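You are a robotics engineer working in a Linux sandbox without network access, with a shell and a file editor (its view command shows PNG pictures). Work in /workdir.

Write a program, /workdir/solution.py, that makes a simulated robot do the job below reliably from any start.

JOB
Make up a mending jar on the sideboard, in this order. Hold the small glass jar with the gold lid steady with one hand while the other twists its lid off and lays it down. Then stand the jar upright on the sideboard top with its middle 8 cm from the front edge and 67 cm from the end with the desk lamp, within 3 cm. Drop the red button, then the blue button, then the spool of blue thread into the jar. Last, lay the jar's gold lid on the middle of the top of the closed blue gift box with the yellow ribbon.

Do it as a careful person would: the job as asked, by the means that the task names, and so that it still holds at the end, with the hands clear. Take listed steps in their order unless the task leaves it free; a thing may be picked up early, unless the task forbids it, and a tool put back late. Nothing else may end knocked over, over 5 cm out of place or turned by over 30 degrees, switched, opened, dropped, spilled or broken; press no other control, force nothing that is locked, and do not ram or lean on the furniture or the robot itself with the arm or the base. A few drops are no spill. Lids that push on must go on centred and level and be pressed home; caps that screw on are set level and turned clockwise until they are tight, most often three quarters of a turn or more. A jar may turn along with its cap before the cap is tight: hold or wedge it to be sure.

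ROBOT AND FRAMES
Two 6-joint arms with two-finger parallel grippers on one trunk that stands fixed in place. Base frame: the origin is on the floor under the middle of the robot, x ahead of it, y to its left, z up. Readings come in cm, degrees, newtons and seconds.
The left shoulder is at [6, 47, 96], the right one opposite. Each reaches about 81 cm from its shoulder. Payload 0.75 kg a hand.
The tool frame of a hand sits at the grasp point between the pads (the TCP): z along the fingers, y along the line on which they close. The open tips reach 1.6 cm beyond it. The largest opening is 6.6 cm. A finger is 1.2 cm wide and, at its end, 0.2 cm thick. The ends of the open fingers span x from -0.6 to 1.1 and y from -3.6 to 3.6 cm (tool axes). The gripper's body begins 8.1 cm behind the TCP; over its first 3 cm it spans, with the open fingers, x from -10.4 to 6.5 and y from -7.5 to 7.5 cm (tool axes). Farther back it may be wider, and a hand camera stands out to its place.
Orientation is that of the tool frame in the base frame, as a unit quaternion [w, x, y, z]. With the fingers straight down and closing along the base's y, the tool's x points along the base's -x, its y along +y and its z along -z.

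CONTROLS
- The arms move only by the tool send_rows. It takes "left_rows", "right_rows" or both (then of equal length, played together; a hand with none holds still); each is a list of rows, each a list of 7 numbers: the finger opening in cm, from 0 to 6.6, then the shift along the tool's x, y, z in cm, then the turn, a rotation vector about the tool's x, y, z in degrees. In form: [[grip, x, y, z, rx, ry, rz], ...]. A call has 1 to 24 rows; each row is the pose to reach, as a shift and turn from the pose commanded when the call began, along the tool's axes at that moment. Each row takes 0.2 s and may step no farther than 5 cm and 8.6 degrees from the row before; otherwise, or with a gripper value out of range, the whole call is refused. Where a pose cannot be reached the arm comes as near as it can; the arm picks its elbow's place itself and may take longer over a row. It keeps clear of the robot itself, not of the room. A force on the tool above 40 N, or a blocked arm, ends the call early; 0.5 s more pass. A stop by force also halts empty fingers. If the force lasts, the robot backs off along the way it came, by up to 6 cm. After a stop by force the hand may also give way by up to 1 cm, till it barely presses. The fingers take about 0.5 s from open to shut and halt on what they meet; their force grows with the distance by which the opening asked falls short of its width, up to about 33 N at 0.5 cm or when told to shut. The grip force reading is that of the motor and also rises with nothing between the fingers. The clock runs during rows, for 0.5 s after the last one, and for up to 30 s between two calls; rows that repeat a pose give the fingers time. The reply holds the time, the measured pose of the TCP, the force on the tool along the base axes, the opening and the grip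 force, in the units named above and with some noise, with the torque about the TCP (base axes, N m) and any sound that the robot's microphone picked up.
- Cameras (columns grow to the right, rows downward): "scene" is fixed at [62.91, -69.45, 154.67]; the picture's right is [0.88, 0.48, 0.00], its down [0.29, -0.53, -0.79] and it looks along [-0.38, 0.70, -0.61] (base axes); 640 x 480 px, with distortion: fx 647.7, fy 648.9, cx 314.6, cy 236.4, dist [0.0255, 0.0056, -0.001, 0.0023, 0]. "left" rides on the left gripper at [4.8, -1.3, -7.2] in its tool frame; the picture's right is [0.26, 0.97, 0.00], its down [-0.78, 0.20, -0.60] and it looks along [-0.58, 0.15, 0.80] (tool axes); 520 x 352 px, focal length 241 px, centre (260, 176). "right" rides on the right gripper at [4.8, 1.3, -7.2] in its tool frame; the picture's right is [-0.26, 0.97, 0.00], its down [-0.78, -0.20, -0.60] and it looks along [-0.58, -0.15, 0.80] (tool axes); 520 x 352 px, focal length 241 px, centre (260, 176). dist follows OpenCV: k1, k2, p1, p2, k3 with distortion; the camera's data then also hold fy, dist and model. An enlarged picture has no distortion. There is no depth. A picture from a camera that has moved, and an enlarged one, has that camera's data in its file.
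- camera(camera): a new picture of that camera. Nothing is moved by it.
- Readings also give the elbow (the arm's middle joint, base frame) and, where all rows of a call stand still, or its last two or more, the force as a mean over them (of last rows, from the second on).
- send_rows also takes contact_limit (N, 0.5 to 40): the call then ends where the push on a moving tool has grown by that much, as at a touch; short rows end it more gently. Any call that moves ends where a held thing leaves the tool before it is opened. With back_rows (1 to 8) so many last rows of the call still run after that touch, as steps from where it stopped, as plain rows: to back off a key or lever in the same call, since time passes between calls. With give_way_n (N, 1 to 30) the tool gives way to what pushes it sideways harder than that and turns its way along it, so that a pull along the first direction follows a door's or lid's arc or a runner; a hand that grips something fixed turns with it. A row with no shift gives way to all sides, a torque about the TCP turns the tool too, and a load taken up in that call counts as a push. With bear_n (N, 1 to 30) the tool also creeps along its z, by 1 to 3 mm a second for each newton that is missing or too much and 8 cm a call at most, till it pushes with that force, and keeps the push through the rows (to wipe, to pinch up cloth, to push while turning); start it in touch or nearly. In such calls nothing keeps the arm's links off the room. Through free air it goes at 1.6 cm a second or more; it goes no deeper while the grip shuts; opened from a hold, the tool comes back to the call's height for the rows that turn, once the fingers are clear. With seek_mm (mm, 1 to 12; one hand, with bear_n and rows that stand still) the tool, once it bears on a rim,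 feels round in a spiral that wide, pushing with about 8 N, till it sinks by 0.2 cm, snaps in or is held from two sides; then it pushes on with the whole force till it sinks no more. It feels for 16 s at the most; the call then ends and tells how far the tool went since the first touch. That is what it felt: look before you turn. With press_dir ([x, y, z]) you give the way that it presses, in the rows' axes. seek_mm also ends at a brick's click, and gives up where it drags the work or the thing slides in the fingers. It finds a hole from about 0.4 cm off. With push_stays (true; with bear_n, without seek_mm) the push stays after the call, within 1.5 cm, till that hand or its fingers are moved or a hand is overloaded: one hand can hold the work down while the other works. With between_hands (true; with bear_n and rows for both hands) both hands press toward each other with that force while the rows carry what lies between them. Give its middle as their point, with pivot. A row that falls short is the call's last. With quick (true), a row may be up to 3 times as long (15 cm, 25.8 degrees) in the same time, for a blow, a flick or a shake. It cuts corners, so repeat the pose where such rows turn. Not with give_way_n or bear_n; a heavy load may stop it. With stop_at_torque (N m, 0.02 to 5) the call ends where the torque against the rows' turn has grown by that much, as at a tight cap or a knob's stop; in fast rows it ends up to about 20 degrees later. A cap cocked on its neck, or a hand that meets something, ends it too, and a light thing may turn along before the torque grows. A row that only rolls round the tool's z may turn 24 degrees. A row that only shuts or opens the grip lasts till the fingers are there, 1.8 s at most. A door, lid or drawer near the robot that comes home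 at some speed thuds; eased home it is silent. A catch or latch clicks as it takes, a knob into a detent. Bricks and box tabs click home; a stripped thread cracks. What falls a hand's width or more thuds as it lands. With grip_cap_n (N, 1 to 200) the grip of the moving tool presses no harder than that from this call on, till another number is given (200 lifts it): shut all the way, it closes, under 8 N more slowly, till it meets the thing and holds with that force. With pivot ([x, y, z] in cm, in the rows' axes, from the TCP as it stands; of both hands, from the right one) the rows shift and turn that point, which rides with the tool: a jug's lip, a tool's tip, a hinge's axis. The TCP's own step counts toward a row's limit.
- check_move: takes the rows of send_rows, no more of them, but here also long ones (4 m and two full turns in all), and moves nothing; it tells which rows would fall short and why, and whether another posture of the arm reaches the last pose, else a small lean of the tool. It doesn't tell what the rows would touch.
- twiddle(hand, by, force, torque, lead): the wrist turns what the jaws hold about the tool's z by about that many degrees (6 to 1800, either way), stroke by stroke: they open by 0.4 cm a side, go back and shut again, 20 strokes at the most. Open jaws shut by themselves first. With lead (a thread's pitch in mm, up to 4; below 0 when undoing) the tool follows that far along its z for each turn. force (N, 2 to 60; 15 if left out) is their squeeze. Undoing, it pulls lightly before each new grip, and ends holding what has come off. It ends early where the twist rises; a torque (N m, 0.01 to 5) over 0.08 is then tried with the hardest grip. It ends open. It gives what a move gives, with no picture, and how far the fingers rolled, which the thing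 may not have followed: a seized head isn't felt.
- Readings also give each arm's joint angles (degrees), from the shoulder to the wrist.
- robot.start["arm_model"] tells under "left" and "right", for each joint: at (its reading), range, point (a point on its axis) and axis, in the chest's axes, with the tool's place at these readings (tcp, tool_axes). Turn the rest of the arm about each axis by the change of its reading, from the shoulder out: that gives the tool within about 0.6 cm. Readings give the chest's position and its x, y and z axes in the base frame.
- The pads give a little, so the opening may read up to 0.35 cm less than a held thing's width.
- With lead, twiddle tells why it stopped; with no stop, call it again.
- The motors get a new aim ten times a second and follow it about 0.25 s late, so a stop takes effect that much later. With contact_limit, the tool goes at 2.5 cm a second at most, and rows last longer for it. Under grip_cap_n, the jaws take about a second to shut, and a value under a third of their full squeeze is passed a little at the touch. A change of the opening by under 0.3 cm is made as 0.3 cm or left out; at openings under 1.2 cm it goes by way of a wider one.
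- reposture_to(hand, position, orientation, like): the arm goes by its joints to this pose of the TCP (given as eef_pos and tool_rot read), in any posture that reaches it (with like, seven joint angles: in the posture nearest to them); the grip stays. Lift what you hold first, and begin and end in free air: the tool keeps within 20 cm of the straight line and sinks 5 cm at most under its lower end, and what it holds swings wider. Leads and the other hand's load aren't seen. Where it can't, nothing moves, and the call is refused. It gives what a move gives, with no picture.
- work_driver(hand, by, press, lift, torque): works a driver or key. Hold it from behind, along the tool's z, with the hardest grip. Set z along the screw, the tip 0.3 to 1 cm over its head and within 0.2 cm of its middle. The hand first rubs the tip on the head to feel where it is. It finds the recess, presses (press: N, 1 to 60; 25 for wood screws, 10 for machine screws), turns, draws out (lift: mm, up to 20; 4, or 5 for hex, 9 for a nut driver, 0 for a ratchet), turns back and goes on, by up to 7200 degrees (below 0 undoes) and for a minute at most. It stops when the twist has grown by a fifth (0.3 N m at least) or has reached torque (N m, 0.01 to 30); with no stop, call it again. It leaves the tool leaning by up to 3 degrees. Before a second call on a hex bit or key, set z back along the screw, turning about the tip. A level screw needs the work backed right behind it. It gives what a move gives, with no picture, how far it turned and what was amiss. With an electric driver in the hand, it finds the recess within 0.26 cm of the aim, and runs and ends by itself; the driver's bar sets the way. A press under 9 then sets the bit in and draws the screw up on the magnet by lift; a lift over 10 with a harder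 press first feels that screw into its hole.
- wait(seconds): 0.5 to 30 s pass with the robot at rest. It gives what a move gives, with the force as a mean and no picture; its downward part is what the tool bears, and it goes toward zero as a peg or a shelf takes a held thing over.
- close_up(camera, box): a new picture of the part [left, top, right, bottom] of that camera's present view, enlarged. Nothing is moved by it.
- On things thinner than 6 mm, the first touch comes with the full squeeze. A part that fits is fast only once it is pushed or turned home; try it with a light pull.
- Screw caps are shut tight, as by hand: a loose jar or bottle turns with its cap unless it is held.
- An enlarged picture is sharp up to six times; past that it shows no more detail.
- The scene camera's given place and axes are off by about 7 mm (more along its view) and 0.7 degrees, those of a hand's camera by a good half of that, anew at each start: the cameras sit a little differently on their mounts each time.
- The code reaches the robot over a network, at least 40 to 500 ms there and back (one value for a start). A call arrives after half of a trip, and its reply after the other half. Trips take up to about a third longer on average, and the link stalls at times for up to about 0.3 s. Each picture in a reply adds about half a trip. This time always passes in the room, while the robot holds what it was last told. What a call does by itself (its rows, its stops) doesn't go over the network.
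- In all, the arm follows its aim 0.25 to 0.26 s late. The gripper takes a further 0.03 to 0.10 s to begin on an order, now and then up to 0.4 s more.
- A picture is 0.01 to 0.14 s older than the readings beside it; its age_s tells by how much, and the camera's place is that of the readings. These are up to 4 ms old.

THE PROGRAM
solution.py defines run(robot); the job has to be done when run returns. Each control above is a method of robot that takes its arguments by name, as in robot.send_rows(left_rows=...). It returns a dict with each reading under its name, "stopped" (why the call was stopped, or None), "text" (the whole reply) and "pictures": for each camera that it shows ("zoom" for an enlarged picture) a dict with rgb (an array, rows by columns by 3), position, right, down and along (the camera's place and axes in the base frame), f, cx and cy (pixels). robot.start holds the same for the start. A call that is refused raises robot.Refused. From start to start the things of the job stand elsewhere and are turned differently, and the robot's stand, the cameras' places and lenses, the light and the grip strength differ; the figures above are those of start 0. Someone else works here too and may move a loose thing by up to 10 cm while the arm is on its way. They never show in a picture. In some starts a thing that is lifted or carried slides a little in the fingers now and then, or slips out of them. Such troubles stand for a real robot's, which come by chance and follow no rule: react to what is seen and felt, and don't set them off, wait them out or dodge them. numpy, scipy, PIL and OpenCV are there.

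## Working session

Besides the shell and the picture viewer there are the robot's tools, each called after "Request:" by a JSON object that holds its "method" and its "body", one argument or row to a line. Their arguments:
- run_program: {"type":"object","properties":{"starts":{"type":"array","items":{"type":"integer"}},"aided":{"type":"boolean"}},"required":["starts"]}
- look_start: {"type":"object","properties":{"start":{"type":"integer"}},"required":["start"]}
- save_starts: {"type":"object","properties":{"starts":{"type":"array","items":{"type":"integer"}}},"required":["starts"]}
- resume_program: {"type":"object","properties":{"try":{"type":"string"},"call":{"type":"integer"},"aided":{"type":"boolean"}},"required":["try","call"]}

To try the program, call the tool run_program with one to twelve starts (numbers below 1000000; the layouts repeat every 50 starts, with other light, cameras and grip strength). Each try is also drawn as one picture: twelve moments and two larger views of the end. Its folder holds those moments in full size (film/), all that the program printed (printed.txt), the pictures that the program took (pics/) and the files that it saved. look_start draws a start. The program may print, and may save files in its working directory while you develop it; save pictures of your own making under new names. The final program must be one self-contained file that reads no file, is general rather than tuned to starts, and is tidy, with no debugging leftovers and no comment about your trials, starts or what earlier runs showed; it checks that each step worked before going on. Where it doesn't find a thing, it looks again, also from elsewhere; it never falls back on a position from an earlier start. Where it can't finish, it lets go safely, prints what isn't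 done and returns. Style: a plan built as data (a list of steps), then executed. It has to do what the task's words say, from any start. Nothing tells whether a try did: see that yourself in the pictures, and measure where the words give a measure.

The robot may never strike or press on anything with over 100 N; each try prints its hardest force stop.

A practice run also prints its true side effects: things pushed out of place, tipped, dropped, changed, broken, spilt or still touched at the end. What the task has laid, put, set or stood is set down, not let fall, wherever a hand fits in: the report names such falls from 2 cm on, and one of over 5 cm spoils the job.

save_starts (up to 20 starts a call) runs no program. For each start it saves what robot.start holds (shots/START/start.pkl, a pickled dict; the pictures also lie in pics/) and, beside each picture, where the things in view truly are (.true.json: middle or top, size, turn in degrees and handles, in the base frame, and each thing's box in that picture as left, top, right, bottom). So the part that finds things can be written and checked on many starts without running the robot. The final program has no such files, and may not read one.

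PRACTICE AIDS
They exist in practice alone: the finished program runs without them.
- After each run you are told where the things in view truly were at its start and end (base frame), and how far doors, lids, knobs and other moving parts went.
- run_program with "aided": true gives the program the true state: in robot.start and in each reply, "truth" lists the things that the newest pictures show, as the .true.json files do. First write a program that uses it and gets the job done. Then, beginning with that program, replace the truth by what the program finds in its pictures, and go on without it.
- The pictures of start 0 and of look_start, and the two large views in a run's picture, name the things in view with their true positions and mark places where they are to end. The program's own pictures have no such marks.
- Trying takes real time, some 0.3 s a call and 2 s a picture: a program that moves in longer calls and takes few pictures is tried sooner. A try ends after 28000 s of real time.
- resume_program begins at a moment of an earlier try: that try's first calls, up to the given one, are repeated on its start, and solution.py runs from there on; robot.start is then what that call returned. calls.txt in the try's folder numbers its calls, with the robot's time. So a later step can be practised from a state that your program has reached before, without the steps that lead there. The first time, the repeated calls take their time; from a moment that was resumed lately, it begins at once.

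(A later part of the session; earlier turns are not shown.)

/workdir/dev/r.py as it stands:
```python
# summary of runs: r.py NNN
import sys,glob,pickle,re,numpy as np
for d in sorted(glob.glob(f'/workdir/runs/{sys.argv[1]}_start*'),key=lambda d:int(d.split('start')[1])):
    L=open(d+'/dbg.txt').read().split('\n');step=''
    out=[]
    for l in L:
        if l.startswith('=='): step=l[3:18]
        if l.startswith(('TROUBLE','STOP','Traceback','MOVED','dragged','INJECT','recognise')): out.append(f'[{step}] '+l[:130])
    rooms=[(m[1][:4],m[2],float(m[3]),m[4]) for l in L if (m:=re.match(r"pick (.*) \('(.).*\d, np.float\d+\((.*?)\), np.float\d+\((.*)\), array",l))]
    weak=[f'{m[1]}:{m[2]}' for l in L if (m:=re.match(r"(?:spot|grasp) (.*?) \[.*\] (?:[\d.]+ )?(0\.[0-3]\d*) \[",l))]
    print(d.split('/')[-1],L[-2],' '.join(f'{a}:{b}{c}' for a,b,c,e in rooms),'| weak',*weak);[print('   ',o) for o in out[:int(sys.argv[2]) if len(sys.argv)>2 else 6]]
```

Request:
{"method": "run_program", "body": {
  "starts": [200,202,206,209,213,214,221,223,227,228],
  "aided": true
}}

```text
start 200: the program ran to its end; ended at 456 s after 291 calls; force stops 0; side effects: none; picture: runs/044_start200/film.png
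truly, at the start (base frame, cm): small honey jar middle [50.0, 13.0, 95.5], turned -90.0 degrees; coat button middle [35.6, -0.2, 80.2], turned 148.0 degrees; jar small top [50.0, 13.0, 92.7], turned -90.0 degrees; coat button middle [41.6, -7.3, 80.2], turned 0.0 degrees; thread spool middle [45.6, -16.4, 82.1], turned 152.0 degrees; small honey jar lid middle [50.0, 13.0, 98.2], turned -90.0 degrees; gift box lid middle [50.0, 13.0, 89.7], turned -90.0 degrees; fifty pence till key middle [46.0, -46.4, 93.4], slid to -0.0 (shut 0.0, open 0.4); one pound fifty till key middle [46.0, -52.0, 93.4], slid to -0.0 (shut 0.0, open 0.4); twenty pence till key middle [46.0, -40.8, 93.4], slid to -0.0 (shut 0.0, open 0.4); clear till key middle [46.0, -57.6, 93.4], slid to -0.0 (shut 0.0, open 0.4); cash till key middle [46.0, -63.2, 93.4], slid to -0.0 (shut 0.0, open 0.4); shop till middle [53.0, -52.0, 90.2], turned -90.0 degrees; till drawer middle [47.6, -52.0, 83.2], slid to 0.0 (shut 0.0, open 15.0); gift box middle [50.0, 13.0, 84.8], turned -90.0 degrees; coin middle [39.0, -28.0, 80.1], turned -90.0 degrees
truly, at the end (base frame, cm): small honey jar middle [42.6, -0.3, 83.2], turned -110.0 degrees; sideboard top top [54.8, -4.0, 80.0], turned -90.0 degrees; coat button middle [42.6, -0.3, 80.6], turned 147.0 degrees; jar small top [42.6, -0.3, 80.4], turned -110.0 degrees; coat button middle [42.1, -1.0, 81.1], turned 2.0 degrees; thread spool middle [42.9, -0.2, 83.5], turned 162.0 degrees; small honey jar lid middle [50.1, 12.8, 92.9], turned -40.0 degrees; gift box lid middle [50.1, 12.8, 89.7], turned -90.0 degrees; twenty pence till key middle [46.0, -40.8, 93.4], slid to -0.0 (shut 0.0, open 0.4); fifty pence till key middle [46.0, -46.4, 93.4], slid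 to -0.0 (shut 0.0, open 0.4); one pound fifty till key middle [46.0, -52.0, 93.4], slid to -0.0 (shut 0.0, open 0.4); coin middle [39.0, -28.0, 80.1], turned -90.0 degrees; coin middle [39.0, -20.0, 80.1], turned -90.0 degrees; coin middle [41.0, -24.0, 80.1], turned -90.0 degrees
truly, parts that move: fifty pence till key slides from 0 (shut) to 4 (open) mm: -0 at the start, -0 to -0 on the way, -0 at the end; one pound fifty till key slides from 0 (shut) to 4 (open) mm: -0 at the start, -0 to -0 on the way, -0 at the end; twenty pence till key slides from 0 (shut) to 4 (open) mm: -0 at the start, -0 to -0 on the way, -0 at the end; clear till key slides from 0 (shut) to 4 (open) mm: -0 at the start, -0 to -0 on the way, -0 at the end; cash till key slides from 0 (shut) to 4 (open) mm: -0 at the start, -0 to -0 on the way, -0 at the end; till drawer slides from 0 (shut) to 150 (open) mm: 0 at the start, 0 to 0 on the way, 0 at the end; desk lamp switch slides from 0 (shut) to 2 (open) mm: -0 at the start, -0 to -0 on the way, -0 at the end; cash box key turns from 0 (shut) to 90 (open) degrees: 0 at the start, 0 to 0 on the way, 0 at the end

start 202: the program ran to its end; ended at 370 s after 258 calls; force stops 0; side effects: none; picture: runs/044_start202/film.png
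truly, at the start (base frame, cm): small honey jar middle [40.0, 13.0, 95.5], turned -90.0 degrees; sideboard top top [44.8, -4.0, 80.0], turned -90.0 degrees; coat button middle [41.3, -13.3, 80.2], turned 105.0 degrees; jar small top [40.0, 13.0, 92.7], turned -90.0 degrees; coat button middle [39.8, -5.1, 80.2], turned 133.0 degrees; thread spool middle [29.9, -11.4, 82.1], turned 140.0 degrees; small honey jar lid middle [40.0, 13.0, 98.2], turned -90.0 degrees; gift box lid middle [40.0, 13.0, 89.7], turned -90.0 degrees; fifty pence till key middle [36.0, -46.4, 93.4], slid to -0.0 (shut 0.0, open 0.4); one pound fifty till key middle [36.0, -52.0, 93.4], slid to -0.0 (shut 0.0, open 0.4); twenty pence till key middle [36.0, -40.8, 93.4], slid to -0.0 (shut 0.0, open 0.4); clear till key middle [36.0, -57.6, 93.4], slid to -0.0 (shut 0.0, open 0.4); cash till key middle [36.0, -63.2, 93.4], slid to -0.0 (shut 0.0, open 0.4); shop till middle [43.0, -52.0, 90.2], turned -90.0 degrees; till drawer middle [37.6, -52.0, 83.2], slid to 0.0 (shut 0.0, open 15.0); gift box middle [40.0, 13.0, 84.8], turned -90.0 degrees
truly, at the end (base frame, cm): small honey jar middle [31.9, -1.1, 83.2], turned -110.0 degrees; sideboard top top [44.8, -4.0, 80.0], turned -90.0 degrees; coat button middle [32.1, -1.1, 80.6], turned 144.0 degrees; jar small top [31.9, -1.1, 80.4], turned -110.0 degrees; coat button middle [32.2, -1.3, 81.1], turned -176.0 degrees; thread spool middle [32.3, -1.5, 83.5], turned 139.0 degrees; small honey jar lid middle [40.0, 13.3, 92.9], turned -130.0 degrees; gift box lid middle [40.0, 13.0, 89.7], turned -90.0 degrees; twenty pence till key middle [36.0, -40.8, 93.4], slid to -0.0 (shut 0.0, open 0.4); fifty pence till key middle [36.0, -46.4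, 93.4], slid to -0.0 (shut 0.0, open 0.4); one pound fifty till key middle [36.0, -52.0, 93.4], slid to -0.0 (shut 0.0, open 0.4); coin middle [29.0, -28.0, 80.1], turned -90.0 degrees; coin middle [31.0, -24.0, 80.1], turned -90.0 degrees; clear till key middle [36.0, -57.6, 93.4], slid to -0.0 (shut 0.0, open 0.4); coin middle [29.0, -20.0, 80.1], turned -90.0 degrees; coin middle [31.0, -16.0, 80.1], turned -90.0 degrees
truly, parts that move: fifty pence till key slides from 0 (shut) to 4 (open) mm: -0 at the start, -0 to -0 on the way, -0 at the end; one pound fifty till key slides from 0 (shut) to 4 (open) mm: -0 at the start, -0 to -0 on the way, -0 at the end; twenty pence till key slides from 0 (shut) to 4 (open) mm: -0 at the start, -0 to -0 on the way, -0 at the end; clear till key slides from 0 (shut) to 4 (open) mm: -0 at the start, -0 to -0 on the way, -0 at the end; cash till key slides from 0 (shut) to 4 (open) mm: -0 at the start, -0 to -0 on the way, -0 at the end; till drawer slides from 0 (shut) to 150 (open) mm: 0 at the start, 0 to 0 on the way, 0 at the end; cash box key turns from 0 (shut) to 90 (open) degrees: 0 at the start, 0 to 0 on the way, 0 at the end; cash box lid turns from 0 (shut) to 105 (open) degrees: -0 at the start, -0 to -0 on the way, -0 at the end

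start 206: the simulator could not run this start; take another

start 209: the program ran to its end; ended at 524 s after 289 calls; force stops 0; side effects: none; picture: runs/044_start209/film.png
truly, at the start (base frame, cm): small honey jar middle [40.0, 18.0, 95.5], turned -90.0 degrees; sideboard top top [44.8, 1.0, 80.0], turned -90.0 degrees; coat button middle [52.1, 8.9, 80.2], turned -44.0 degrees; jar small top [40.0, 18.0, 92.7], turned -90.0 degrees; coat button middle [36.5, -14.4, 80.2], turned 42.0 degrees; thread spool middle [40.3, -6.8, 82.1], turned -127.0 degrees; small honey jar lid middle [40.0, 18.0, 98.2], turned -90.0 degrees; gift box lid middle [40.0, 18.0, 89.7], turned -90.0 degrees; one pound fifty till key middle [36.0, -47.0, 93.4], slid to -0.0 (shut 0.0, open 0.4); fifty pence till key middle [36.0, -41.4, 93.4], slid to -0.0 (shut 0.0, open 0.4); clear till key middle [36.0, -52.6, 93.4], slid to -0.0 (shut 0.0, open 0.4); twenty pence till key middle [36.0, -35.8, 93.4], slid to -0.0 (shut 0.0, open 0.4); cash till key middle [36.0, -58.2, 93.4], slid to -0.0 (shut 0.0, open 0.4); shop till middle [43.0, -47.0, 90.2], turned -90.0 degrees; till drawer middle [37.6, -47.0, 83.2], slid to 0.0 (shut 0.0, open 15.0); gift box middle [40.0, 18.0, 84.8], turned -90.0 degrees
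truly, at the end (base frame, cm): small honey jar middle [31.9, 4.1, 83.2], turned -100.0 degrees; sideboard top top [44.8, 1.0, 80.0], turned -90.0 degrees; coat button middle [32.1, 4.0, 80.6], turned -55.0 degrees; jar small top [31.9, 4.1, 80.4], turned -100.0 degrees; coat button middle [32.2, 3.6, 81.1], turned 42.0 degrees; thread spool middle [32.2, 3.6, 83.5], turned -141.0 degrees; small honey jar lid middle [40.0, 17.8, 92.9], turned 66.0 degrees; gift box lid middle [40.0, 18.0, 89.7], turned -90.0 degrees; twenty pence till key middle [36.0, -35.8, 93.4], slid to -0.0 (shut 0.0, open 0.4); fifty pence till key middle [36.0, -41.4, 93.4], slid to -0.0 (shut 0.0, open 0.4); one pound fifty till key middle [36.0, -47.0, 93.4], slid to -0.0 (shut 0.0, open 0.4); clear till key middle [36.0, -52.6, 93.4], slid to -0.0 (shut 0.0, open 0.4); coin middle [29.0, -23.0, 80.1], turned -90.0 degrees; cash till key middle [36.0, -58.2, 93.4], slid to -0.0 (shut 0.0, open 0.4); coin middle [31.0, -19.0, 80.1], turned -90.0 degrees; till drawer middle [37.6, -47.0, 83.2], slid to 0.0 (shut 0.0, open 15.0)
truly, parts that move: one pound fifty till key slides from 0 (shut) to 4 (open) mm: -0 at the start, -0 to -0 on the way, -0 at the end; fifty pence till key slides from 0 (shut) to 4 (open) mm: -0 at the start, -0 to -0 on the way, -0 at the end; clear till key slides from 0 (shut) to 4 (open) mm: -0 at the start, -0 to -0 on the way, -0 at the end; twenty pence till key slides from 0 (shut) to 4 (open) mm: -0 at the start, -0 to -0 on the way, -0 at the end; cash till key slides from 0 (shut) to 4 (open) mm: -0 at the start, -0 to -0 on the way, -0 at the end; till drawer slides from 0 (shut) to 150 (open) mm: 0 at the start, 0 to 0 on the way, 0 at the end; cash box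 lid turns from 0 (shut) to 105 (open) degrees: -0 at the start, -0 to -0 on the way, -0 at the end; cash box key turns from 0 (shut) to 90 (open) degrees: 0 at the start, 0 to 0 on the way, 0 at the end

start 213: the program ran to its end; ended at 510 s after 193 calls; force stops 11, the hardest at 53 N; side effects: none; picture: runs/044_start213/film.png
truly, at the start (base frame, cm): small honey jar middle [40.0, 8.0, 95.5], turned -90.0 degrees; sideboard top top [44.8, -9.0, 80.0], turned -90.0 degrees; coat button middle [51.2, 3.9, 80.2], turned -180.0 degrees; jar small top [40.0, 8.0, 92.7], turned -90.0 degrees; coat button middle [36.1, -13.2, 80.2], turned 41.0 degrees; thread spool middle [26.0, -13.6, 82.1], turned 66.0 degrees; small honey jar lid middle [40.0, 8.0, 98.2], turned -90.0 degrees; gift box lid middle [40.0, 8.0, 89.7], turned -90.0 degrees; twenty pence till key middle [36.0, -45.8, 93.4], slid to -0.0 (shut 0.0, open 0.4); fifty pence till key middle [36.0, -51.4, 93.4], slid to -0.0 (shut 0.0, open 0.4); one pound fifty till key middle [36.0, -57.0, 93.4], slid to -0.0 (shut 0.0, open 0.4); clear till key middle [36.0, -62.6, 93.4], slid to -0.0 (shut 0.0, open 0.4); cash till key middle [36.0, -68.2, 93.4], slid to -0.0 (shut 0.0, open 0.4); shop till middle [43.0, -57.0, 90.2], turned -90.0 degrees; till drawer middle [37.6, -57.0, 83.2], slid to 0.0 (shut 0.0, open 15.0); gift box middle [40.0, 8.0, 84.8], turned -90.0 degrees
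truly, at the end (base frame, cm): small honey jar middle [32.2, -6.0, 83.2], turned -100.0 degrees; sideboard top top [44.8, -9.0, 80.0], turned -90.0 degrees; coat button middle [51.2, 3.9, 80.2], turned -180.0 degrees; jar small top [32.2, -6.0, 80.4], turned -100.0 degrees; coat button middle [36.1, -13.2, 80.2], turned 41.0 degrees; thread spool middle [26.0, -13.6, 82.1], turned 66.0 degrees; small honey jar lid middle [39.8, -21.2, 80.8], turned 39.0 degrees; gift box lid middle [40.0, 7.9, 89.7], turned -90.0 degrees; twenty pence till key middle [36.0, -45.8, 93.4], slid to -0.0 (shut 0.0, open 0.4); fifty pence till key middle [36.0, -51.4, 93.4], slid to -0.0 (shut 0.0, open 0.4); coin middle [29.0, -33.0, 80.1], turned -90.0 degrees; coin middle [29.0, -25.0, 80.1], turned -90.0 degrees; coin middle [31.0, -29.0, 80.1], turned -90.0 degrees; coin middle [31.0, -21.0, 80.1], turned -90.0 degrees; desk lamp middle [45.1, 49.0, 102.8], turned -90.0 degrees; till drawer middle [37.6, -57.0, 83.2], slid to 0.0 (shut 0.0, open 15.0)
truly, parts that move: twenty pence till key slides from 0 (shut) to 4 (open) mm: -0 at the start, -0 to -0 on the way, -0 at the end; fifty pence till key slides from 0 (shut) to 4 (open) mm: -0 at the start, -0 to -0 on the way, -0 at the end; one pound fifty till key slides from 0 (shut) to 4 (open) mm: -0 at the start, -0 to -0 on the way, -0 at the end; clear till key slides from 0 (shut) to 4 (open) mm: -0 at the start, -0 to -0 on the way, -0 at the end; cash till key slides from 0 (shut) to 4 (open) mm: -0 at the start, -0 to -0 on the way, -0 at the end; till drawer slides from 0 (shut) to 150 (open) mm: 0 at the start, 0 to 0 on the way, 0 at the end; cash box key turns from 0 (shut) to 90 (open) degrees: 0 at the start, 0 to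 0.1 on the way, 0.1 at the end; cash box lid turns from 0 (shut) to 105 (open) degrees: -0 at the start, -0 to -0 on the way, -0 at the end
lay the lid down: the right hand was stopped on its way
lay the lid down: the right hand was stopped on its way
lay the lid down: the right hand was stopped on its way
lay the lid down: the right hand was stopped on its way
lay the lid down: the right hand was stopped on its way
drop the red button into the jar: the right hand was stopped on its way
drop the red button into the jar: the right hand was stopped on its way
drop the red button into the jar: the right hand was stopped on its way
drop the red button into the jar: the right hand was stopped on its way
drop the red button into the jar: the right hand was stopped on its way
drop the red button into the jar: the right hand was stopped on its way
drop the red button into the jar: the right hand was stopped on its way
Not done: drop the red button into the jar; drop the blue button into the jar; drop the spool into the jar; lay the lid on the gift box; draw the hands clear

start 214: the program ran to its end; ended at 546 s after 308 calls; force stops 0; side effects: none; picture: runs/044_start214/film.png
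truly, at the start (base frame, cm): small honey jar middle [45.0, 13.0, 95.5], turned -90.0 degrees; sideboard top top [49.8, -4.0, 80.0], turned -90.0 degrees; coat button middle [55.0, 8.8, 80.2], turned -142.0 degrees; jar small top [45.0, 13.0, 92.7], turned -90.0 degrees; coat button middle [31.7, -14.2, 80.2], turned 97.0 degrees; thread spool middle [36.0, -8.1, 82.1], turned 66.0 degrees; small honey jar lid middle [45.0, 13.0, 98.2], turned -90.0 degrees; gift box lid middle [45.0, 13.0, 89.7], turned -90.0 degrees; fifty pence till key middle [41.0, -46.4, 93.4], slid to -0.0 (shut 0.0, open 0.4); one pound fifty till key middle [41.0, -52.0, 93.4], slid to -0.0 (shut 0.0, open 0.4); twenty pence till key middle [41.0, -40.8, 93.4], slid to -0.0 (shut 0.0, open 0.4); clear till key middle [41.0, -57.6, 93.4], slid to -0.0 (shut 0.0, open 0.4); cash till key middle [41.0, -63.2, 93.4], slid to -0.0 (shut 0.0, open 0.4); shop till middle [48.0, -52.0, 90.2], turned -90.0 degrees; till drawer middle [42.6, -52.0, 83.2], slid to 0.0 (shut 0.0, open 15.0); gift box middle [45.0, 13.0, 84.8], turned -90.0 degrees
truly, at the end (base frame, cm): small honey jar middle [37.0, -1.2, 83.2], turned -105.0 degrees; sideboard top top [49.8, -4.0, 80.0], turned -90.0 degrees; coat button middle [37.1, -1.5, 80.6], turned -152.0 degrees; jar small top [37.0, -1.2, 80.4], turned -105.0 degrees; coat button middle [37.3, -0.5, 81.1], turned 103.0 degrees; thread spool middle [36.9, -1.4, 83.5], turned 72.0 degrees; small honey jar lid middle [45.2, 12.7, 92.9], turned 152.0 degrees; gift box lid middle [45.1, 13.0, 89.7], turned -90.0 degrees; twenty pence till key middle [41.0, -40.8, 93.4], slid to -0.0 (shut 0.0, open 0.4); fifty pence till key middle [41.0, -46.4, 93.4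], slid to -0.0 (shut 0.0, open 0.4); one pound fifty till key middle [41.0, -52.0, 93.4], slid to -0.0 (shut 0.0, open 0.4); coin middle [34.0, -28.0, 80.1], turned -90.0 degrees; coin middle [36.0, -24.0, 80.1], turned -90.0 degrees; coin middle [34.0, -20.0, 80.1], turned -90.0 degrees; coin middle [36.0, -16.0, 80.1], turned -90.0 degrees
truly, parts that move: fifty pence till key slides from 0 (shut) to 4 (open) mm: -0 at the start, -0 to -0 on the way, -0 at the end; one pound fifty till key slides from 0 (shut) to 4 (open) mm: -0 at the start, -0 to -0 on the way, -0 at the end; twenty pence till key slides from 0 (shut) to 4 (open) mm: -0 at the start, -0 to -0 on the way, -0 at the end; clear till key slides from 0 (shut) to 4 (open) mm: -0 at the start, -0 to -0 on the way, -0 at the end; cash till key slides from 0 (shut) to 4 (open) mm: -0 at the start, -0 to -0 on the way, -0 at the end; till drawer slides from 0 (shut) to 150 (open) mm: 0 at the start, 0 to 0 on the way, 0 at the end; desk lamp switch slides from 0 (shut) to 2 (open) mm: -0 at the start, -0 to -0 on the way, -0 at the end; cash box key turns from 0 (shut) to 90 (open) degrees: 0 at the start, 0 to 0 on the way, 0 at the end

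start 221: the program ran to its end; ended at 341 s after 232 calls; force stops 0; side effects: till was pushed out of place; picture: runs/044_start221/film.png
truly, at the start (base frame, cm): small honey jar middle [45.0, 13.0, 95.5], turned -90.0 degrees; sideboard top top [49.8, -4.0, 80.0], turned -90.0 degrees; coat button middle [30.1, 1.3, 80.2], turned -7.0 degrees; jar small top [45.0, 13.0, 92.7], turned -90.0 degrees; coat button middle [45.3, -13.6, 80.2], turned -94.0 degrees; thread spool middle [43.2, -7.5, 82.1], turned 174.0 degrees; small honey jar lid middle [45.0, 13.0, 98.2], turned -90.0 degrees; gift box lid middle [45.0, 13.0, 89.7], turned -90.0 degrees; fifty pence till key middle [41.0, -46.4, 93.4], slid to -0.0 (shut 0.0, open 0.4); one pound fifty till key middle [41.0, -52.0, 93.4], slid to -0.0 (shut 0.0, open 0.4); twenty pence till key middle [41.0, -40.8, 93.4], slid to -0.0 (shut 0.0, open 0.4); clear till key middle [41.0, -57.6, 93.4], slid to -0.0 (shut 0.0, open 0.4); cash till key middle [41.0, -63.2, 93.4], slid to -0.0 (shut 0.0, open 0.4); shop till middle [48.0, -52.0, 90.2], turned -90.0 degrees; till drawer middle [42.6, -52.0, 83.2], slid to 0.0 (shut 0.0, open 15.0); gift box middle [45.0, 13.0, 84.8], turned -90.0 degrees
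truly, at the end (base frame, cm): small honey jar middle [37.1, -1.1, 83.2], turned -101.0 degrees; sideboard top top [49.8, -4.0, 80.0], turned -90.0 degrees; coat button middle [37.2, -1.1, 80.6], turned -7.0 degrees; jar small top [37.1, -1.1, 80.4], turned -101.0 degrees; coat button middle [37.2, -0.7, 81.1], turned -85.0 degrees; thread spool middle [37.1, -1.0, 83.5], turned -175.0 degrees; small honey jar lid middle [44.8, -25.3, 80.8], turned 139.0 degrees; gift box lid middle [45.0, 13.0, 89.7], turned -90.0 degrees; twenty pence till key middle [40.5, -45.9, 93.4], slid to -0.0 (shut 0.0, open 0.4); fifty pence till key middle [40.4, -51.5, 93.4], slid to -0.0 (shut 0.0, open 0.4); coin middle [34.0, -28.0, 80.1], turned -90.0 degrees; coin middle [36.0, -24.0, 80.1], turned -90.0 degrees; coin middle [34.0, -20.0, 80.1], turned -90.0 degrees; coin middle [36.0, -16.0, 80.1], turned -90.0 degrees
truly, parts that move: fifty pence till key slides from 0 (shut) to 4 (open) mm: -0 at the start, -0 to -0 on the way, -0 at the end; one pound fifty till key slides from 0 (shut) to 4 (open) mm: -0 at the start, -0 to -0 on the way, -0 at the end; twenty pence till key slides from 0 (shut) to 4 (open) mm: -0 at the start, -0 to -0 on the way, -0 at the end; clear till key slides from 0 (shut) to 4 (open) mm: -0 at the start, -0 to -0 on the way, -0 at the end; cash till key slides from 0 (shut) to 4 (open) mm: -0 at the start, -0 to -0 on the way, -0 at the end; till drawer slides from 0 (shut) to 150 (open) mm: 0 at the start, 0 to 0 on the way, 0 at the end; desk lamp switch slides from 0 (shut) to 2 (open) mm: -0 at the start, -0 to -0 on the way, -0 at the end; cash box key turns from 0 (shut) to 90 (open) degrees: 0 at the start, 0 to 0 on the way, 0 at the end
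lay the lid on the gift box: the right hand was stopped on its way
lay the lid on the gift box: the right hand was stopped on its way
lay the lid on the gift box: the right hand was stopped on its way
lay the lid on the gift box: the right hand was stopped on its way
lay the lid on the gift box: the right hand was stopped on its way
lay the lid on the gift box: the right hand was stopped on its way
lay the lid on the gift box: the right hand was stopped on its way
Not done: lay the lid on the gift box; draw the hands clear

start 223: the program ran to its end; ended at 420 s after 294 calls; force stops 0; side effects: none; picture: runs/044_start223/film.png
truly, at the start (base frame, cm): small honey jar middle [45.0, 13.0, 95.5], turned -90.0 degrees; sideboard top top [49.8, -4.0, 80.0], turned -90.0 degrees; coat button middle [34.5, 7.1, 80.2], turned 177.0 degrees; jar small top [45.0, 13.0, 92.7], turned -90.0 degrees; coat button middle [46.2, -7.1, 80.2], turned 135.0 degrees; thread spool middle [41.2, -12.5, 82.1], turned -25.0 degrees; small honey jar lid middle [45.0, 13.0, 98.2], turned -90.0 degrees; gift box lid middle [45.0, 13.0, 89.7], turned -90.0 degrees; fifty pence till key middle [41.0, -46.4, 93.4], slid to -0.0 (shut 0.0, open 0.4); one pound fifty till key middle [41.0, -52.0, 93.4], slid to -0.0 (shut 0.0, open 0.4); twenty pence till key middle [41.0, -40.8, 93.4], slid to -0.0 (shut 0.0, open 0.4); clear till key middle [41.0, -57.6, 93.4], slid to -0.0 (shut 0.0, open 0.4); cash till key middle [41.0, -63.2, 93.4], slid to -0.0 (shut 0.0, open 0.4); shop till middle [48.0, -52.0, 90.2], turned -90.0 degrees; till drawer middle [42.6, -52.0, 83.2], slid to 0.0 (shut 0.0, open 15.0); gift box middle [45.0, 13.0, 84.8], turned -90.0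 degrees
truly, at the end (base frame, cm): small honey jar middle [37.1, -1.3, 83.2], turned -71.0 degrees; sideboard top top [49.8, -4.0, 80.0], turned -90.0 degrees; coat button middle [37.0, -1.3, 80.6], turned 137.0 degrees; jar small top [37.1, -1.3, 80.4], turned -71.0 degrees; coat button middle [37.9, -1.5, 81.1], turned 174.0 degrees; thread spool middle [36.9, -1.3, 83.5], turned -8.0 degrees; small honey jar lid middle [45.0, 12.9, 92.9], turned 110.0 degrees; gift box lid middle [45.1, 13.0, 89.7], turned -90.0 degrees; twenty pence till key middle [41.0, -40.8, 93.4], slid to -0.0 (shut 0.0, open 0.4); fifty pence till key middle [41.0, -46.4, 93.4], slid to -0.0 (shut 0.0, open 0.4); one pound fifty till key middle [41.0, -52.0, 93.4], slid to -0.0 (shut 0.0, open 0.4); coin middle [34.0, -28.0, 80.1], turned -90.0 degrees; coin middle [36.0, -24.0, 80.1], turned -90.0 degrees; coin middle [34.0, -20.0, 80.1], turned -90.0 degrees; coin middle [36.0, -16.0, 80.1], turned -90.0 degrees
truly, parts that move: fifty pence till key slides from 0 (shut) to 4 (open) mm: -0 at the start, -0 to -0 on the way, -0 at the end; one pound fifty till key slides from 0 (shut) to 4 (open) mm: -0 at the start, -0 to -0 on the way, -0 at the end; twenty pence till key slides from 0 (shut) to 4 (open) mm: -0 at the start, -0 to -0 on the way, -0 at the end; clear till key slides from 0 (shut) to 4 (open) mm: -0 at the start, -0 to -0 on the way, -0 at the end; cash till key slides from 0 (shut) to 4 (open) mm: -0 at the start, -0 to -0 on the way, -0 at the end; till drawer slides from 0 (shut) to 150 (open) mm: 0 at the start, 0 to 0 on the way, 0 at the end; desk lamp switch slides from 0 (shut) to 2 (open) mm: -0 at the start, -0 to -0 on the way, -0 at the end; cash box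 key turns from 0 (shut) to 90 (open) degrees: 0 at the start, 0 to 0 on the way, 0 at the end

start 227: the program ran to its end; ended at 592 s after 313 calls; force stops 0; side effects: none; picture: runs/044_start227/film.png
truly, at the start (base frame, cm): small honey jar middle [50.0, 18.0, 95.5], turned -90.0 degrees; sideboard top top [54.8, 1.0, 80.0], turned -90.0 degrees; coat button middle [39.8, 13.8, 80.2], turned -150.0 degrees; jar small top [50.0, 18.0, 92.7], turned -90.0 degrees; coat button middle [42.3, -14.0, 80.2], turned 12.0 degrees; thread spool middle [36.8, -9.1, 82.1], turned 13.0 degrees; small honey jar lid middle [50.0, 18.0, 98.2], turned -90.0 degrees; gift box lid middle [50.0, 18.0, 89.7], turned -90.0 degrees; one pound fifty till key middle [46.0, -47.0, 93.4], slid to -0.0 (shut 0.0, open 0.4); fifty pence till key middle [46.0, -41.4, 93.4], slid to -0.0 (shut 0.0, open 0.4); clear till key middle [46.0, -52.6, 93.4], slid to -0.0 (shut 0.0, open 0.4); twenty pence till key middle [46.0, -35.8, 93.4], slid to -0.0 (shut 0.0, open 0.4); cash till key middle [46.0, -58.2, 93.4], slid to -0.0 (shut 0.0, open 0.4); shop till middle [53.0, -47.0, 90.2], turned -90.0 degrees; till drawer middle [47.6, -47.0, 83.2], slid to 0.0 (shut 0.0, open 15.0); gift box middle [50.0, 18.0, 84.8], turned -90.0 degrees
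truly, at the end (base frame, cm): small honey jar middle [42.0, 3.8, 83.2], turned -41.0 degrees; sideboard top top [54.8, 1.0, 80.0], turned -90.0 degrees; coat button middle [42.1, 3.7, 80.6], turned 170.0 degrees; jar small top [42.0, 3.8, 80.4], turned -41.0 degrees; coat button middle [42.4, 3.3, 81.1], turned 20.0 degrees; thread spool middle [42.2, 3.6, 83.5], turned 22.0 degrees; small honey jar lid middle [50.2, 17.4, 92.9], turned 89.0 degrees; gift box lid middle [50.0, 18.0, 89.7], turned -90.0 degrees; twenty pence till key middle [46.0, -35.8, 93.4], slid to -0.0 (shut 0.0, open 0.4); fifty pence till key middle [46.0, -41.4, 93.4], slid to -0.0 (shut 0.0, open 0.4); one pound fifty till key middle [46.0, -47.0, 93.4], slid to -0.0 (shut 0.0, open 0.4); clear till key middle [46.0, -52.6, 93.4], slid to -0.0 (shut 0.0, open 0.4); coin middle [39.0, -23.0, 80.1], turned -90.0 degrees; coin middle [41.0, -19.0, 80.1], turned -90.0 degrees; coin middle [39.0, -15.0, 80.1], turned -90.0 degrees
truly, parts that move: one pound fifty till key slides from 0 (shut) to 4 (open) mm: -0 at the start, -0 to -0 on the way, -0 at the end; fifty pence till key slides from 0 (shut) to 4 (open) mm: -0 at the start, -0 to -0 on the way, -0 at the end; clear till key slides from 0 (shut) to 4 (open) mm: -0 at the start, -0 to -0 on the way, -0 at the end; twenty pence till key slides from 0 (shut) to 4 (open) mm: -0 at the start, -0 to -0 on the way, -0 at the end; cash till key slides from 0 (shut) to 4 (open) mm: -0 at the start, -0 to -0 on the way, -0 at the end; till drawer slides from 0 (shut) to 150 (open) mm: 0 at the start, 0 to 0 on the way, 0 at the end; desk lamp switch slides from 0 (shut) to 2 (open) mm: -0 at the start, -0 to -0 on the way, -0 at the end; cash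 box key turns from 0 (shut) to 90 (open) degrees: 0 at the start, 0 to 0 on the way, 0 at the end

start 228: the program ran to its end; ended at 404 s after 287 calls; force stops 0; side effects: none; picture: runs/044_start228/film.png
truly, at the start (base frame, cm): small honey jar middle [50.0, 18.0, 95.5], turned -90.0 degrees; coat button middle [38.5, -2.9, 80.2], turned -135.0 degrees; jar small top [50.0, 18.0, 92.7], turned -90.0 degrees; coat button middle [50.7, -8.3, 80.2], turned -98.0 degrees; thread spool middle [45.3, -1.8, 82.1], turned 158.0 degrees; small honey jar lid middle [50.0, 18.0, 98.2], turned -90.0 degrees; gift box lid middle [50.0, 18.0, 89.7], turned -90.0 degrees; one pound fifty till key middle [46.0, -47.0, 93.4], slid to -0.0 (shut 0.0, open 0.4); clear till key middle [46.0, -52.6, 93.4], slid to -0.0 (shut 0.0, open 0.4); fifty pence till key middle [46.0, -41.4, 93.4], slid to -0.0 (shut 0.0, open 0.4); cash till key middle [46.0, -58.2, 93.4], slid to -0.0 (shut 0.0, open 0.4); shop till middle [53.0, -47.0, 90.2], turned -90.0 degrees; till drawer middle [47.6, -47.0, 83.2], slid to 0.0 (shut 0.0, open 15.0); gift box middle [50.0, 18.0, 84.8], turned -90.0 degrees; coin middle [39.0, -23.0, 80.1], turned -90.0 degrees
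truly, at the end (base frame, cm): small honey jar middle [41.5, 4.5, 83.2], turned -91.0 degrees; sideboard top top [54.8, 1.0, 80.0], turned -90.0 degrees; coat button middle [41.8, 4.7, 80.6], turned -134.0 degrees; jar small top [41.5, 4.5, 80.4], turned -91.0 degrees; coat button middle [41.6, 4.5, 81.1], turned -79.0 degrees; thread spool middle [41.9, 4.6, 83.5], turned 132.0 degrees; small honey jar lid middle [49.8, 17.8, 92.9], turned 38.0 degrees; gift box lid middle [50.0, 18.0, 89.7], turned -90.0 degrees; twenty pence till key middle [46.0, -35.8, 93.4], slid to -0.0 (shut 0.0, open 0.4); fifty pence till key middle [46.0, -41.4, 93.4], slid to -0.0 (shut 0.0, open 0.4); one pound fifty till key middle [46.0, -47.0, 93.4], slid to -0.0 (shut 0.0, open 0.4); clear till key middle [46.0, -52.6, 93.4], slid to -0.0 (shut 0.0, open 0.4); coin middle [39.0, -23.0, 80.1], turned -90.0 degrees; coin middle [41.0, -19.0, 80.1], turned -90.0 degrees
truly, parts that move: one pound fifty till key slides from 0 (shut) to 4 (open) mm: -0 at the start, -0 to -0 on the way, -0 at the end; clear till key slides from 0 (shut) to 4 (open) mm: -0 at the start, -0 to -0 on the way, -0 at the end; fifty pence till key slides from 0 (shut) to 4 (open) mm: -0 at the start, -0 to -0 on the way, -0 at the end; cash till key slides from 0 (shut) to 4 (open) mm: -0 at the start, -0 to -0 on the way, -0 at the end; till drawer slides from 0 (shut) to 150 (open) mm: 0 at the start, 0 to 0 on the way, 0 at the end; desk lamp switch slides from 0 (shut) to 2 (open) mm: -0 at the start, -0 to -0 on the way, -0 at the end; twenty pence till key slides from 0 (shut) to 4 (open) mm: -0 at the start, -0 to -0 on the way, -0 at the end; cash box key turns from 0 (shut) to 90 (open) degrees: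 0 at the start, 0 to 0 on the way, 0 at the end
```

```bash
cd /workdir; python3 dev/r.py 044 3; echo; grep -n "" runs/044_start213/dbg.txt | cut -c1-190 | grep -v "settle" | sed -n 1,75p
```

```text
044_start200 cpu 51 calls 291 clos:l1.5 jar:r1.3 red :l1.7 blue:r2.7 spoo:r3.5 lid:r1.9 lid:l1.8 | weak
044_start202 cpu 50 calls 258 clos:l1.6 jar:r1.2 red :r1.2 blue:r1.7 spoo:r5.0 lid:r2.0 | weak
044_start209 cpu 54 calls 289 clos:l1.5 jar:r1.2 red :l0.4 blue:r1.8 spoo:l1.3 lid:r2.3 lid:l1.6 | weak
044_start213 cpu 305 calls 193 clos:l1.6 jar:r1.0 red :r0.5 red :r0.5 red :r0.5 red :r0.5 red :r0.5 red :r0.5 red :r0.5 | weak
    [lay the lid dow] STOP 85 send_rows stopped in row 2 (right hand): the force on the tool passed its limit at 53 N (the readings are from after the s
    [lay the lid dow] TROUBLE the right hand was stopped on its way 85
    [lay the lid dow] STOP 95 send_rows stopped in row 1 (right hand): the force on the tool passed its limit at 40 N (the readings are from after the s
044_start214 cpu 58 calls 308 clos:l1.5 jar:r1.3 red :l1.6 blue:r4.7 spoo:r2.4 lid:r1.6 lid:l1.7 | weak lid:0.38
044_start221 cpu 41 calls 232 clos:l1.6 jar:r1.2 red :l1.9 blue:r1.6 spoo:r2.1 lid:r2.3 lid:r2.3 lid:r2.3 lid:r2.3 lid:r2.3 lid:r2.3 lid:r2.3 | weak closed jar:0.37
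    [lay the lid on ] STOP 219 send_rows stopped in row 3 (right hand): the arm was blocked (hand on something outside); the commanded pose is now the m
    [lay the lid on ] TROUBLE the right hand was stopped on its way 219
    [lay the lid on ] STOP 221 send_rows stopped in row 2 (right hand): the arm was blocked (hand on something outside); the commanded pose is now the m
044_start223 cpu 50 calls 294 clos:l1.8 jar:r1.2 red :l1.8 blue:r1.3 spoo:r2.3 lid:r1.9 lid:l1.6 | weak
044_start227 cpu 44 calls 313 clos:l1.7 jar:r1.3 red :l1.9 blue:r1.8 spoo:l4.2 lid:r1.7 lid:l1.6 | weak
044_start228 cpu 44 calls 287 clos:l1.5 jar:r1.3 red :r3.2 blue:r1.2 spoo:r1.7 lid:r2.0 lid:l1.6 | weak blue button:0.36

1:== survey the sideboard 0
2:travel left [ 16.34  32.26 113.99] 1 2.5 4.2 [ 55. -31. 103.   0. 108.   0.]
3:travel right [ 16.34 -32.26 113.99] 1 2.5 4.2 [ 55. -31. 104.  -0. 108.  -0.]
4:travel left [  9.42  25.68 108.  ] 1 2.5 4.2 [101. -22. 112. -22. 102. 118.]
5:travel left [ 44.79  18.42 108.  ] 1 1.0 2.7 [  33.   22.   57.    8.   96. -112.]
6:travel left [ 32.   7. 108.] 1 1.4 3.1 [57. 22. 56. -1. 97. 41.]
7:travel left [ 10.28   2.13 108.  ] 1 1.7 3.4 [ 95.  11.  75. -24.  86.  72.]
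8:travel left [ 36.42   7.38 108.  ] 1 1.3 3.0 [ 48.  22.  58.  10.  90. -73.]
9:travel left [ 19.8    3.73 108.  ] 1 1.5 3.2 [73.  2. 87. -2. 66.  4.]
10:travel left [ 16.34  32.26 113.99] 1 1.8 3.5 [ 55. -31. 103.   0. 108.  -0.]
11:travel right [ 13.35 -17.63 108.  ] 1 2.5 4.2 [ 89. -15. 104. -20.  87.  80.]
12:travel right [ 17.4 -24.3 108. ] 1 2.0 3.7 [ 67. -39. 125.  -5.  65.  10.]
13:travel right [ 23.37 -25.61 108.  ] 1 1.0 2.7 [ 37. -27. 116.  20.  76. -20.]
14:travel right [ 20.01 -24.75 108.  ] 1 0.7 2.4 [ 71. -35. 123. -18.  69.   4.]
15:travel right [ 23.23 -20.9  108.  ] 1 1.9 3.6 [ 57. -12. 100.  -0.  88.   3.]
16:travel right [ 16.34 -32.26 113.99] 1 1.5 3.2 [ 55. -31. 104.  -0. 108.  -0.]
17:gift box [39.71  8.07 80.  ] 7.8
18:closed jar [39.64  7.97 92.3 ] 9.9
19:red button [50.79  3.87 80.  ] 5.4
20:spool [ 25.59 -13.68  80.  ] 8.0
21:blue button [ 35.64 -13.23  80.  ] 12.3
22:calib [ 0.39  0.19 -0.02 -1.48  1.08  1.75] [-0.15 -0.29 -0.5   0.15 -0.19 -0.07] [ 0.52 -0.01  0.12 -0.83  0.35  1.89] [-0.16  0.26  0.26 -0.03  0.1   0.05]
23:cash box 0.29557127
24:till 0.31052762
25:{'gift box': (array([39.67,  8.13, 80.  ]), np.float64(-0.0)), 'closed jar': (array([39.64,  8.13, 92.24]), np.float64(0.0)), 'red button': (array([50.82,  4.02, 80.  ]), np.float64(0.0))
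26:== see that the small things can be got at 42
27:ahead red button 0.5
28:ahead blue button 1.63
29:ahead spool 2.76
30:== hold the jar steady 42
31:pick closed jar ('left', array([39.16,  8.13, 94.62]), np.float64(85.0), 6.6, np.float64(1.6), np.float64(0.9), array([-0.68,  0.  ,  0.74]))
32:travel left [34.43  8.13 99.78] 1 -0.1 1.1 [ 78.  23. 108. -94.  77. -49.]
34:spot closed jar [39.55  8.15 92.18] [-0.09  0.02 -0.06] 0.82 [([40.0, 8.0], 92.3, 0)]
36:spot closed jar [39.48  8.22 92.13] [-0.06  0.07 -0.05] 0.78 [([40.0, 8.0], 92.3, 0)]
38:width 5.48 [ 0.03 -0.1  -0.03]
39:lift [0. 0. 2.] [0.05 0.   0.   0.  ]
42:grasp closed jar [ 0.05 -0.01 -0.01] 0.3 0.65 [39.51  8.36 94.07] [([40.0, 8.1], 94.1, 1)]
43:release closed jar (array([ 35.01, -10.01,  95.31]), np.float64(1.5), np.float64(0.45), array([-0.86,  0.5 ,  0.09]))
44:travel left [ 35.01 -10.01  95.31] 3 0.0 1.0 [  76.   41.   85. -115.   52.  -47.]
45:grasp closed jar [ 0.01  0.   -0.03] 0.1 0.7 [35.39 -9.94 92.82] [([35.9, -10.3], 93.0, 0)]
46:== twist its lid off 60
47:travel right [ 35.36 -10.13 106.76] 1 2.5 4.2 [ 51.  24.  55.   0. 101. 145.]
49:spot closed jar [ 35.52 -10.28  92.95] [ 0.14 -0.14  0.15] 0.95 [([35.9, -10.3], 92.9, 0)]
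51:spot closed jar [ 35.49 -10.29  92.94] [ 0.13 -0.15  0.19] 0.95 [([35.9, -10.3], 92.9, 0)]
54:apart 1.6620341337002458 -0.03918627591961865
56:grasp lid [ 0.11 -0.01 -0.05] 1.9 0.6 [ 35.31 -10.22 102.17] [([35.7, -10.3], 102.1, 0)]
57:== lay the lid down 78
58:release lid (array([ 39.44, -21.25,  81.84]), np.float64(1.9), np.float64(0.88), array([ 0.03, -0.01,  1.  ]))
59:travel right [ 39.44 -21.25  83.84] 41 0.0 1.0 [  37.   25.  100.    2.   57. -131.]
61:grasp lid [-0.05  0.01  0.07] 1.9 0.58 [ 39.4  -21.31  82.04] [([39.8, -21.4], 81.9, 2)]
63:STOP 85 send_rows stopped in row 2 (right hand): the force on the tool passed its limit at 53 N (the readings are from after the stop); the commanded pose is now the measured one
64:TROUBLE the right hand was stopped on its way 85
65:== lay the lid down 85
66:grasp jar [-0.06 -0.02 -0.75] 3.1 0.48 [34.67 -9.62 92.34] [([35.4, -10.1], 92.5, 1)]
67:grasp lid [-0.03 -0.01  0.04] 1.5 0.62 [ 39.6  -21.32  81.93] [([40.0, -21.4], 81.9, 0)]
68:release lid (array([ 39.51, -21.2 ,  81.95]), np.float64(1.7), np.float64(0.3), array([0.01, 0.02, 1.  ]))
69:travel right [ 39.51 -21.2   83.95] 13 0.0 1.0 [ 38.  25. 100.  -1.  57. -28.]
73:STOP 95 send_rows stopped in row 1 (right hand): the force on the tool passed its limit at 40 N (the readings are from after the stop); the commanded pose is now the measured one
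74:TROUBLE the right hand was stopped on its way 95
75:== lay the lid down 95
76:grasp jar [-0.01  0.02  0.12] 1.8 0.62 [34.76 -9.66 92.18] [([35.3, -10.0], 92.3, 1)]
77:grasp lid [ 0.04  0.01 -0.04] 0.6 0.75 [ 39.51 -21.15  82.46] [([39.8, -21.2], 82.4, 1)]
78:release lid (array([ 39.53, -21.18,  81.9 ]), np.float64(1.9), np.float64(0.12), array([0.01, 0.01, 1.  ]))
79:travel right [ 39.53 -21.18  83.9 ] 1 0.0 0.9 [ 38.  24. 100.  -0.  56. -29.]
81:grasp lid [ 0.  0. -0.] 0.0 0.75 [ 39.58 -21.16  82.36] [([39.9, -21.3], 82.3, 0)]
82:STOP 105 send_rows stopped in row 3 (right hand): the force on the tool passed its limit at 40 N (the readings are from after the stop); the commanded pose is now the measured one
83:TROUBLE the right hand was stopped on its way 105
84:== lay the lid down 105
85:grasp jar [ 0.   -0.   -0.02] 0.2 0.63 [34.76 -9.58 92.06] [([35.4, -10.0], 92.2, 1)]
86:grasp lid [ 0. -0. -0.] 0.0 0.75 [ 39.55 -21.11  82.36] [([39.9, -21.2], 82.3, 0)]
87:release lid (array([ 39.53, -21.19,  81.9 ]), np.float64(1.9), np.float64(0.11), array([0.01, 0.01, 1.  ]))
88:travel right [ 39.53 -21.19  83.9 ] 1 0.1 1.1 [ 38.  24. 100.  -0.  56. -29.]
89:grasp lid [ 0.  0. -0.] 0.1 0.75 [ 39.57 -21.14  82.32] [([39.9, -21.2], 82.3, 0)]
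90:STOP 114 send_rows stopped in row 3 (right hand): the force on the tool passed its limit at 41 N (the readings are from after the stop); the commanded pose is now the measured one
91:TROUBLE the right hand was stopped on its way 114
```

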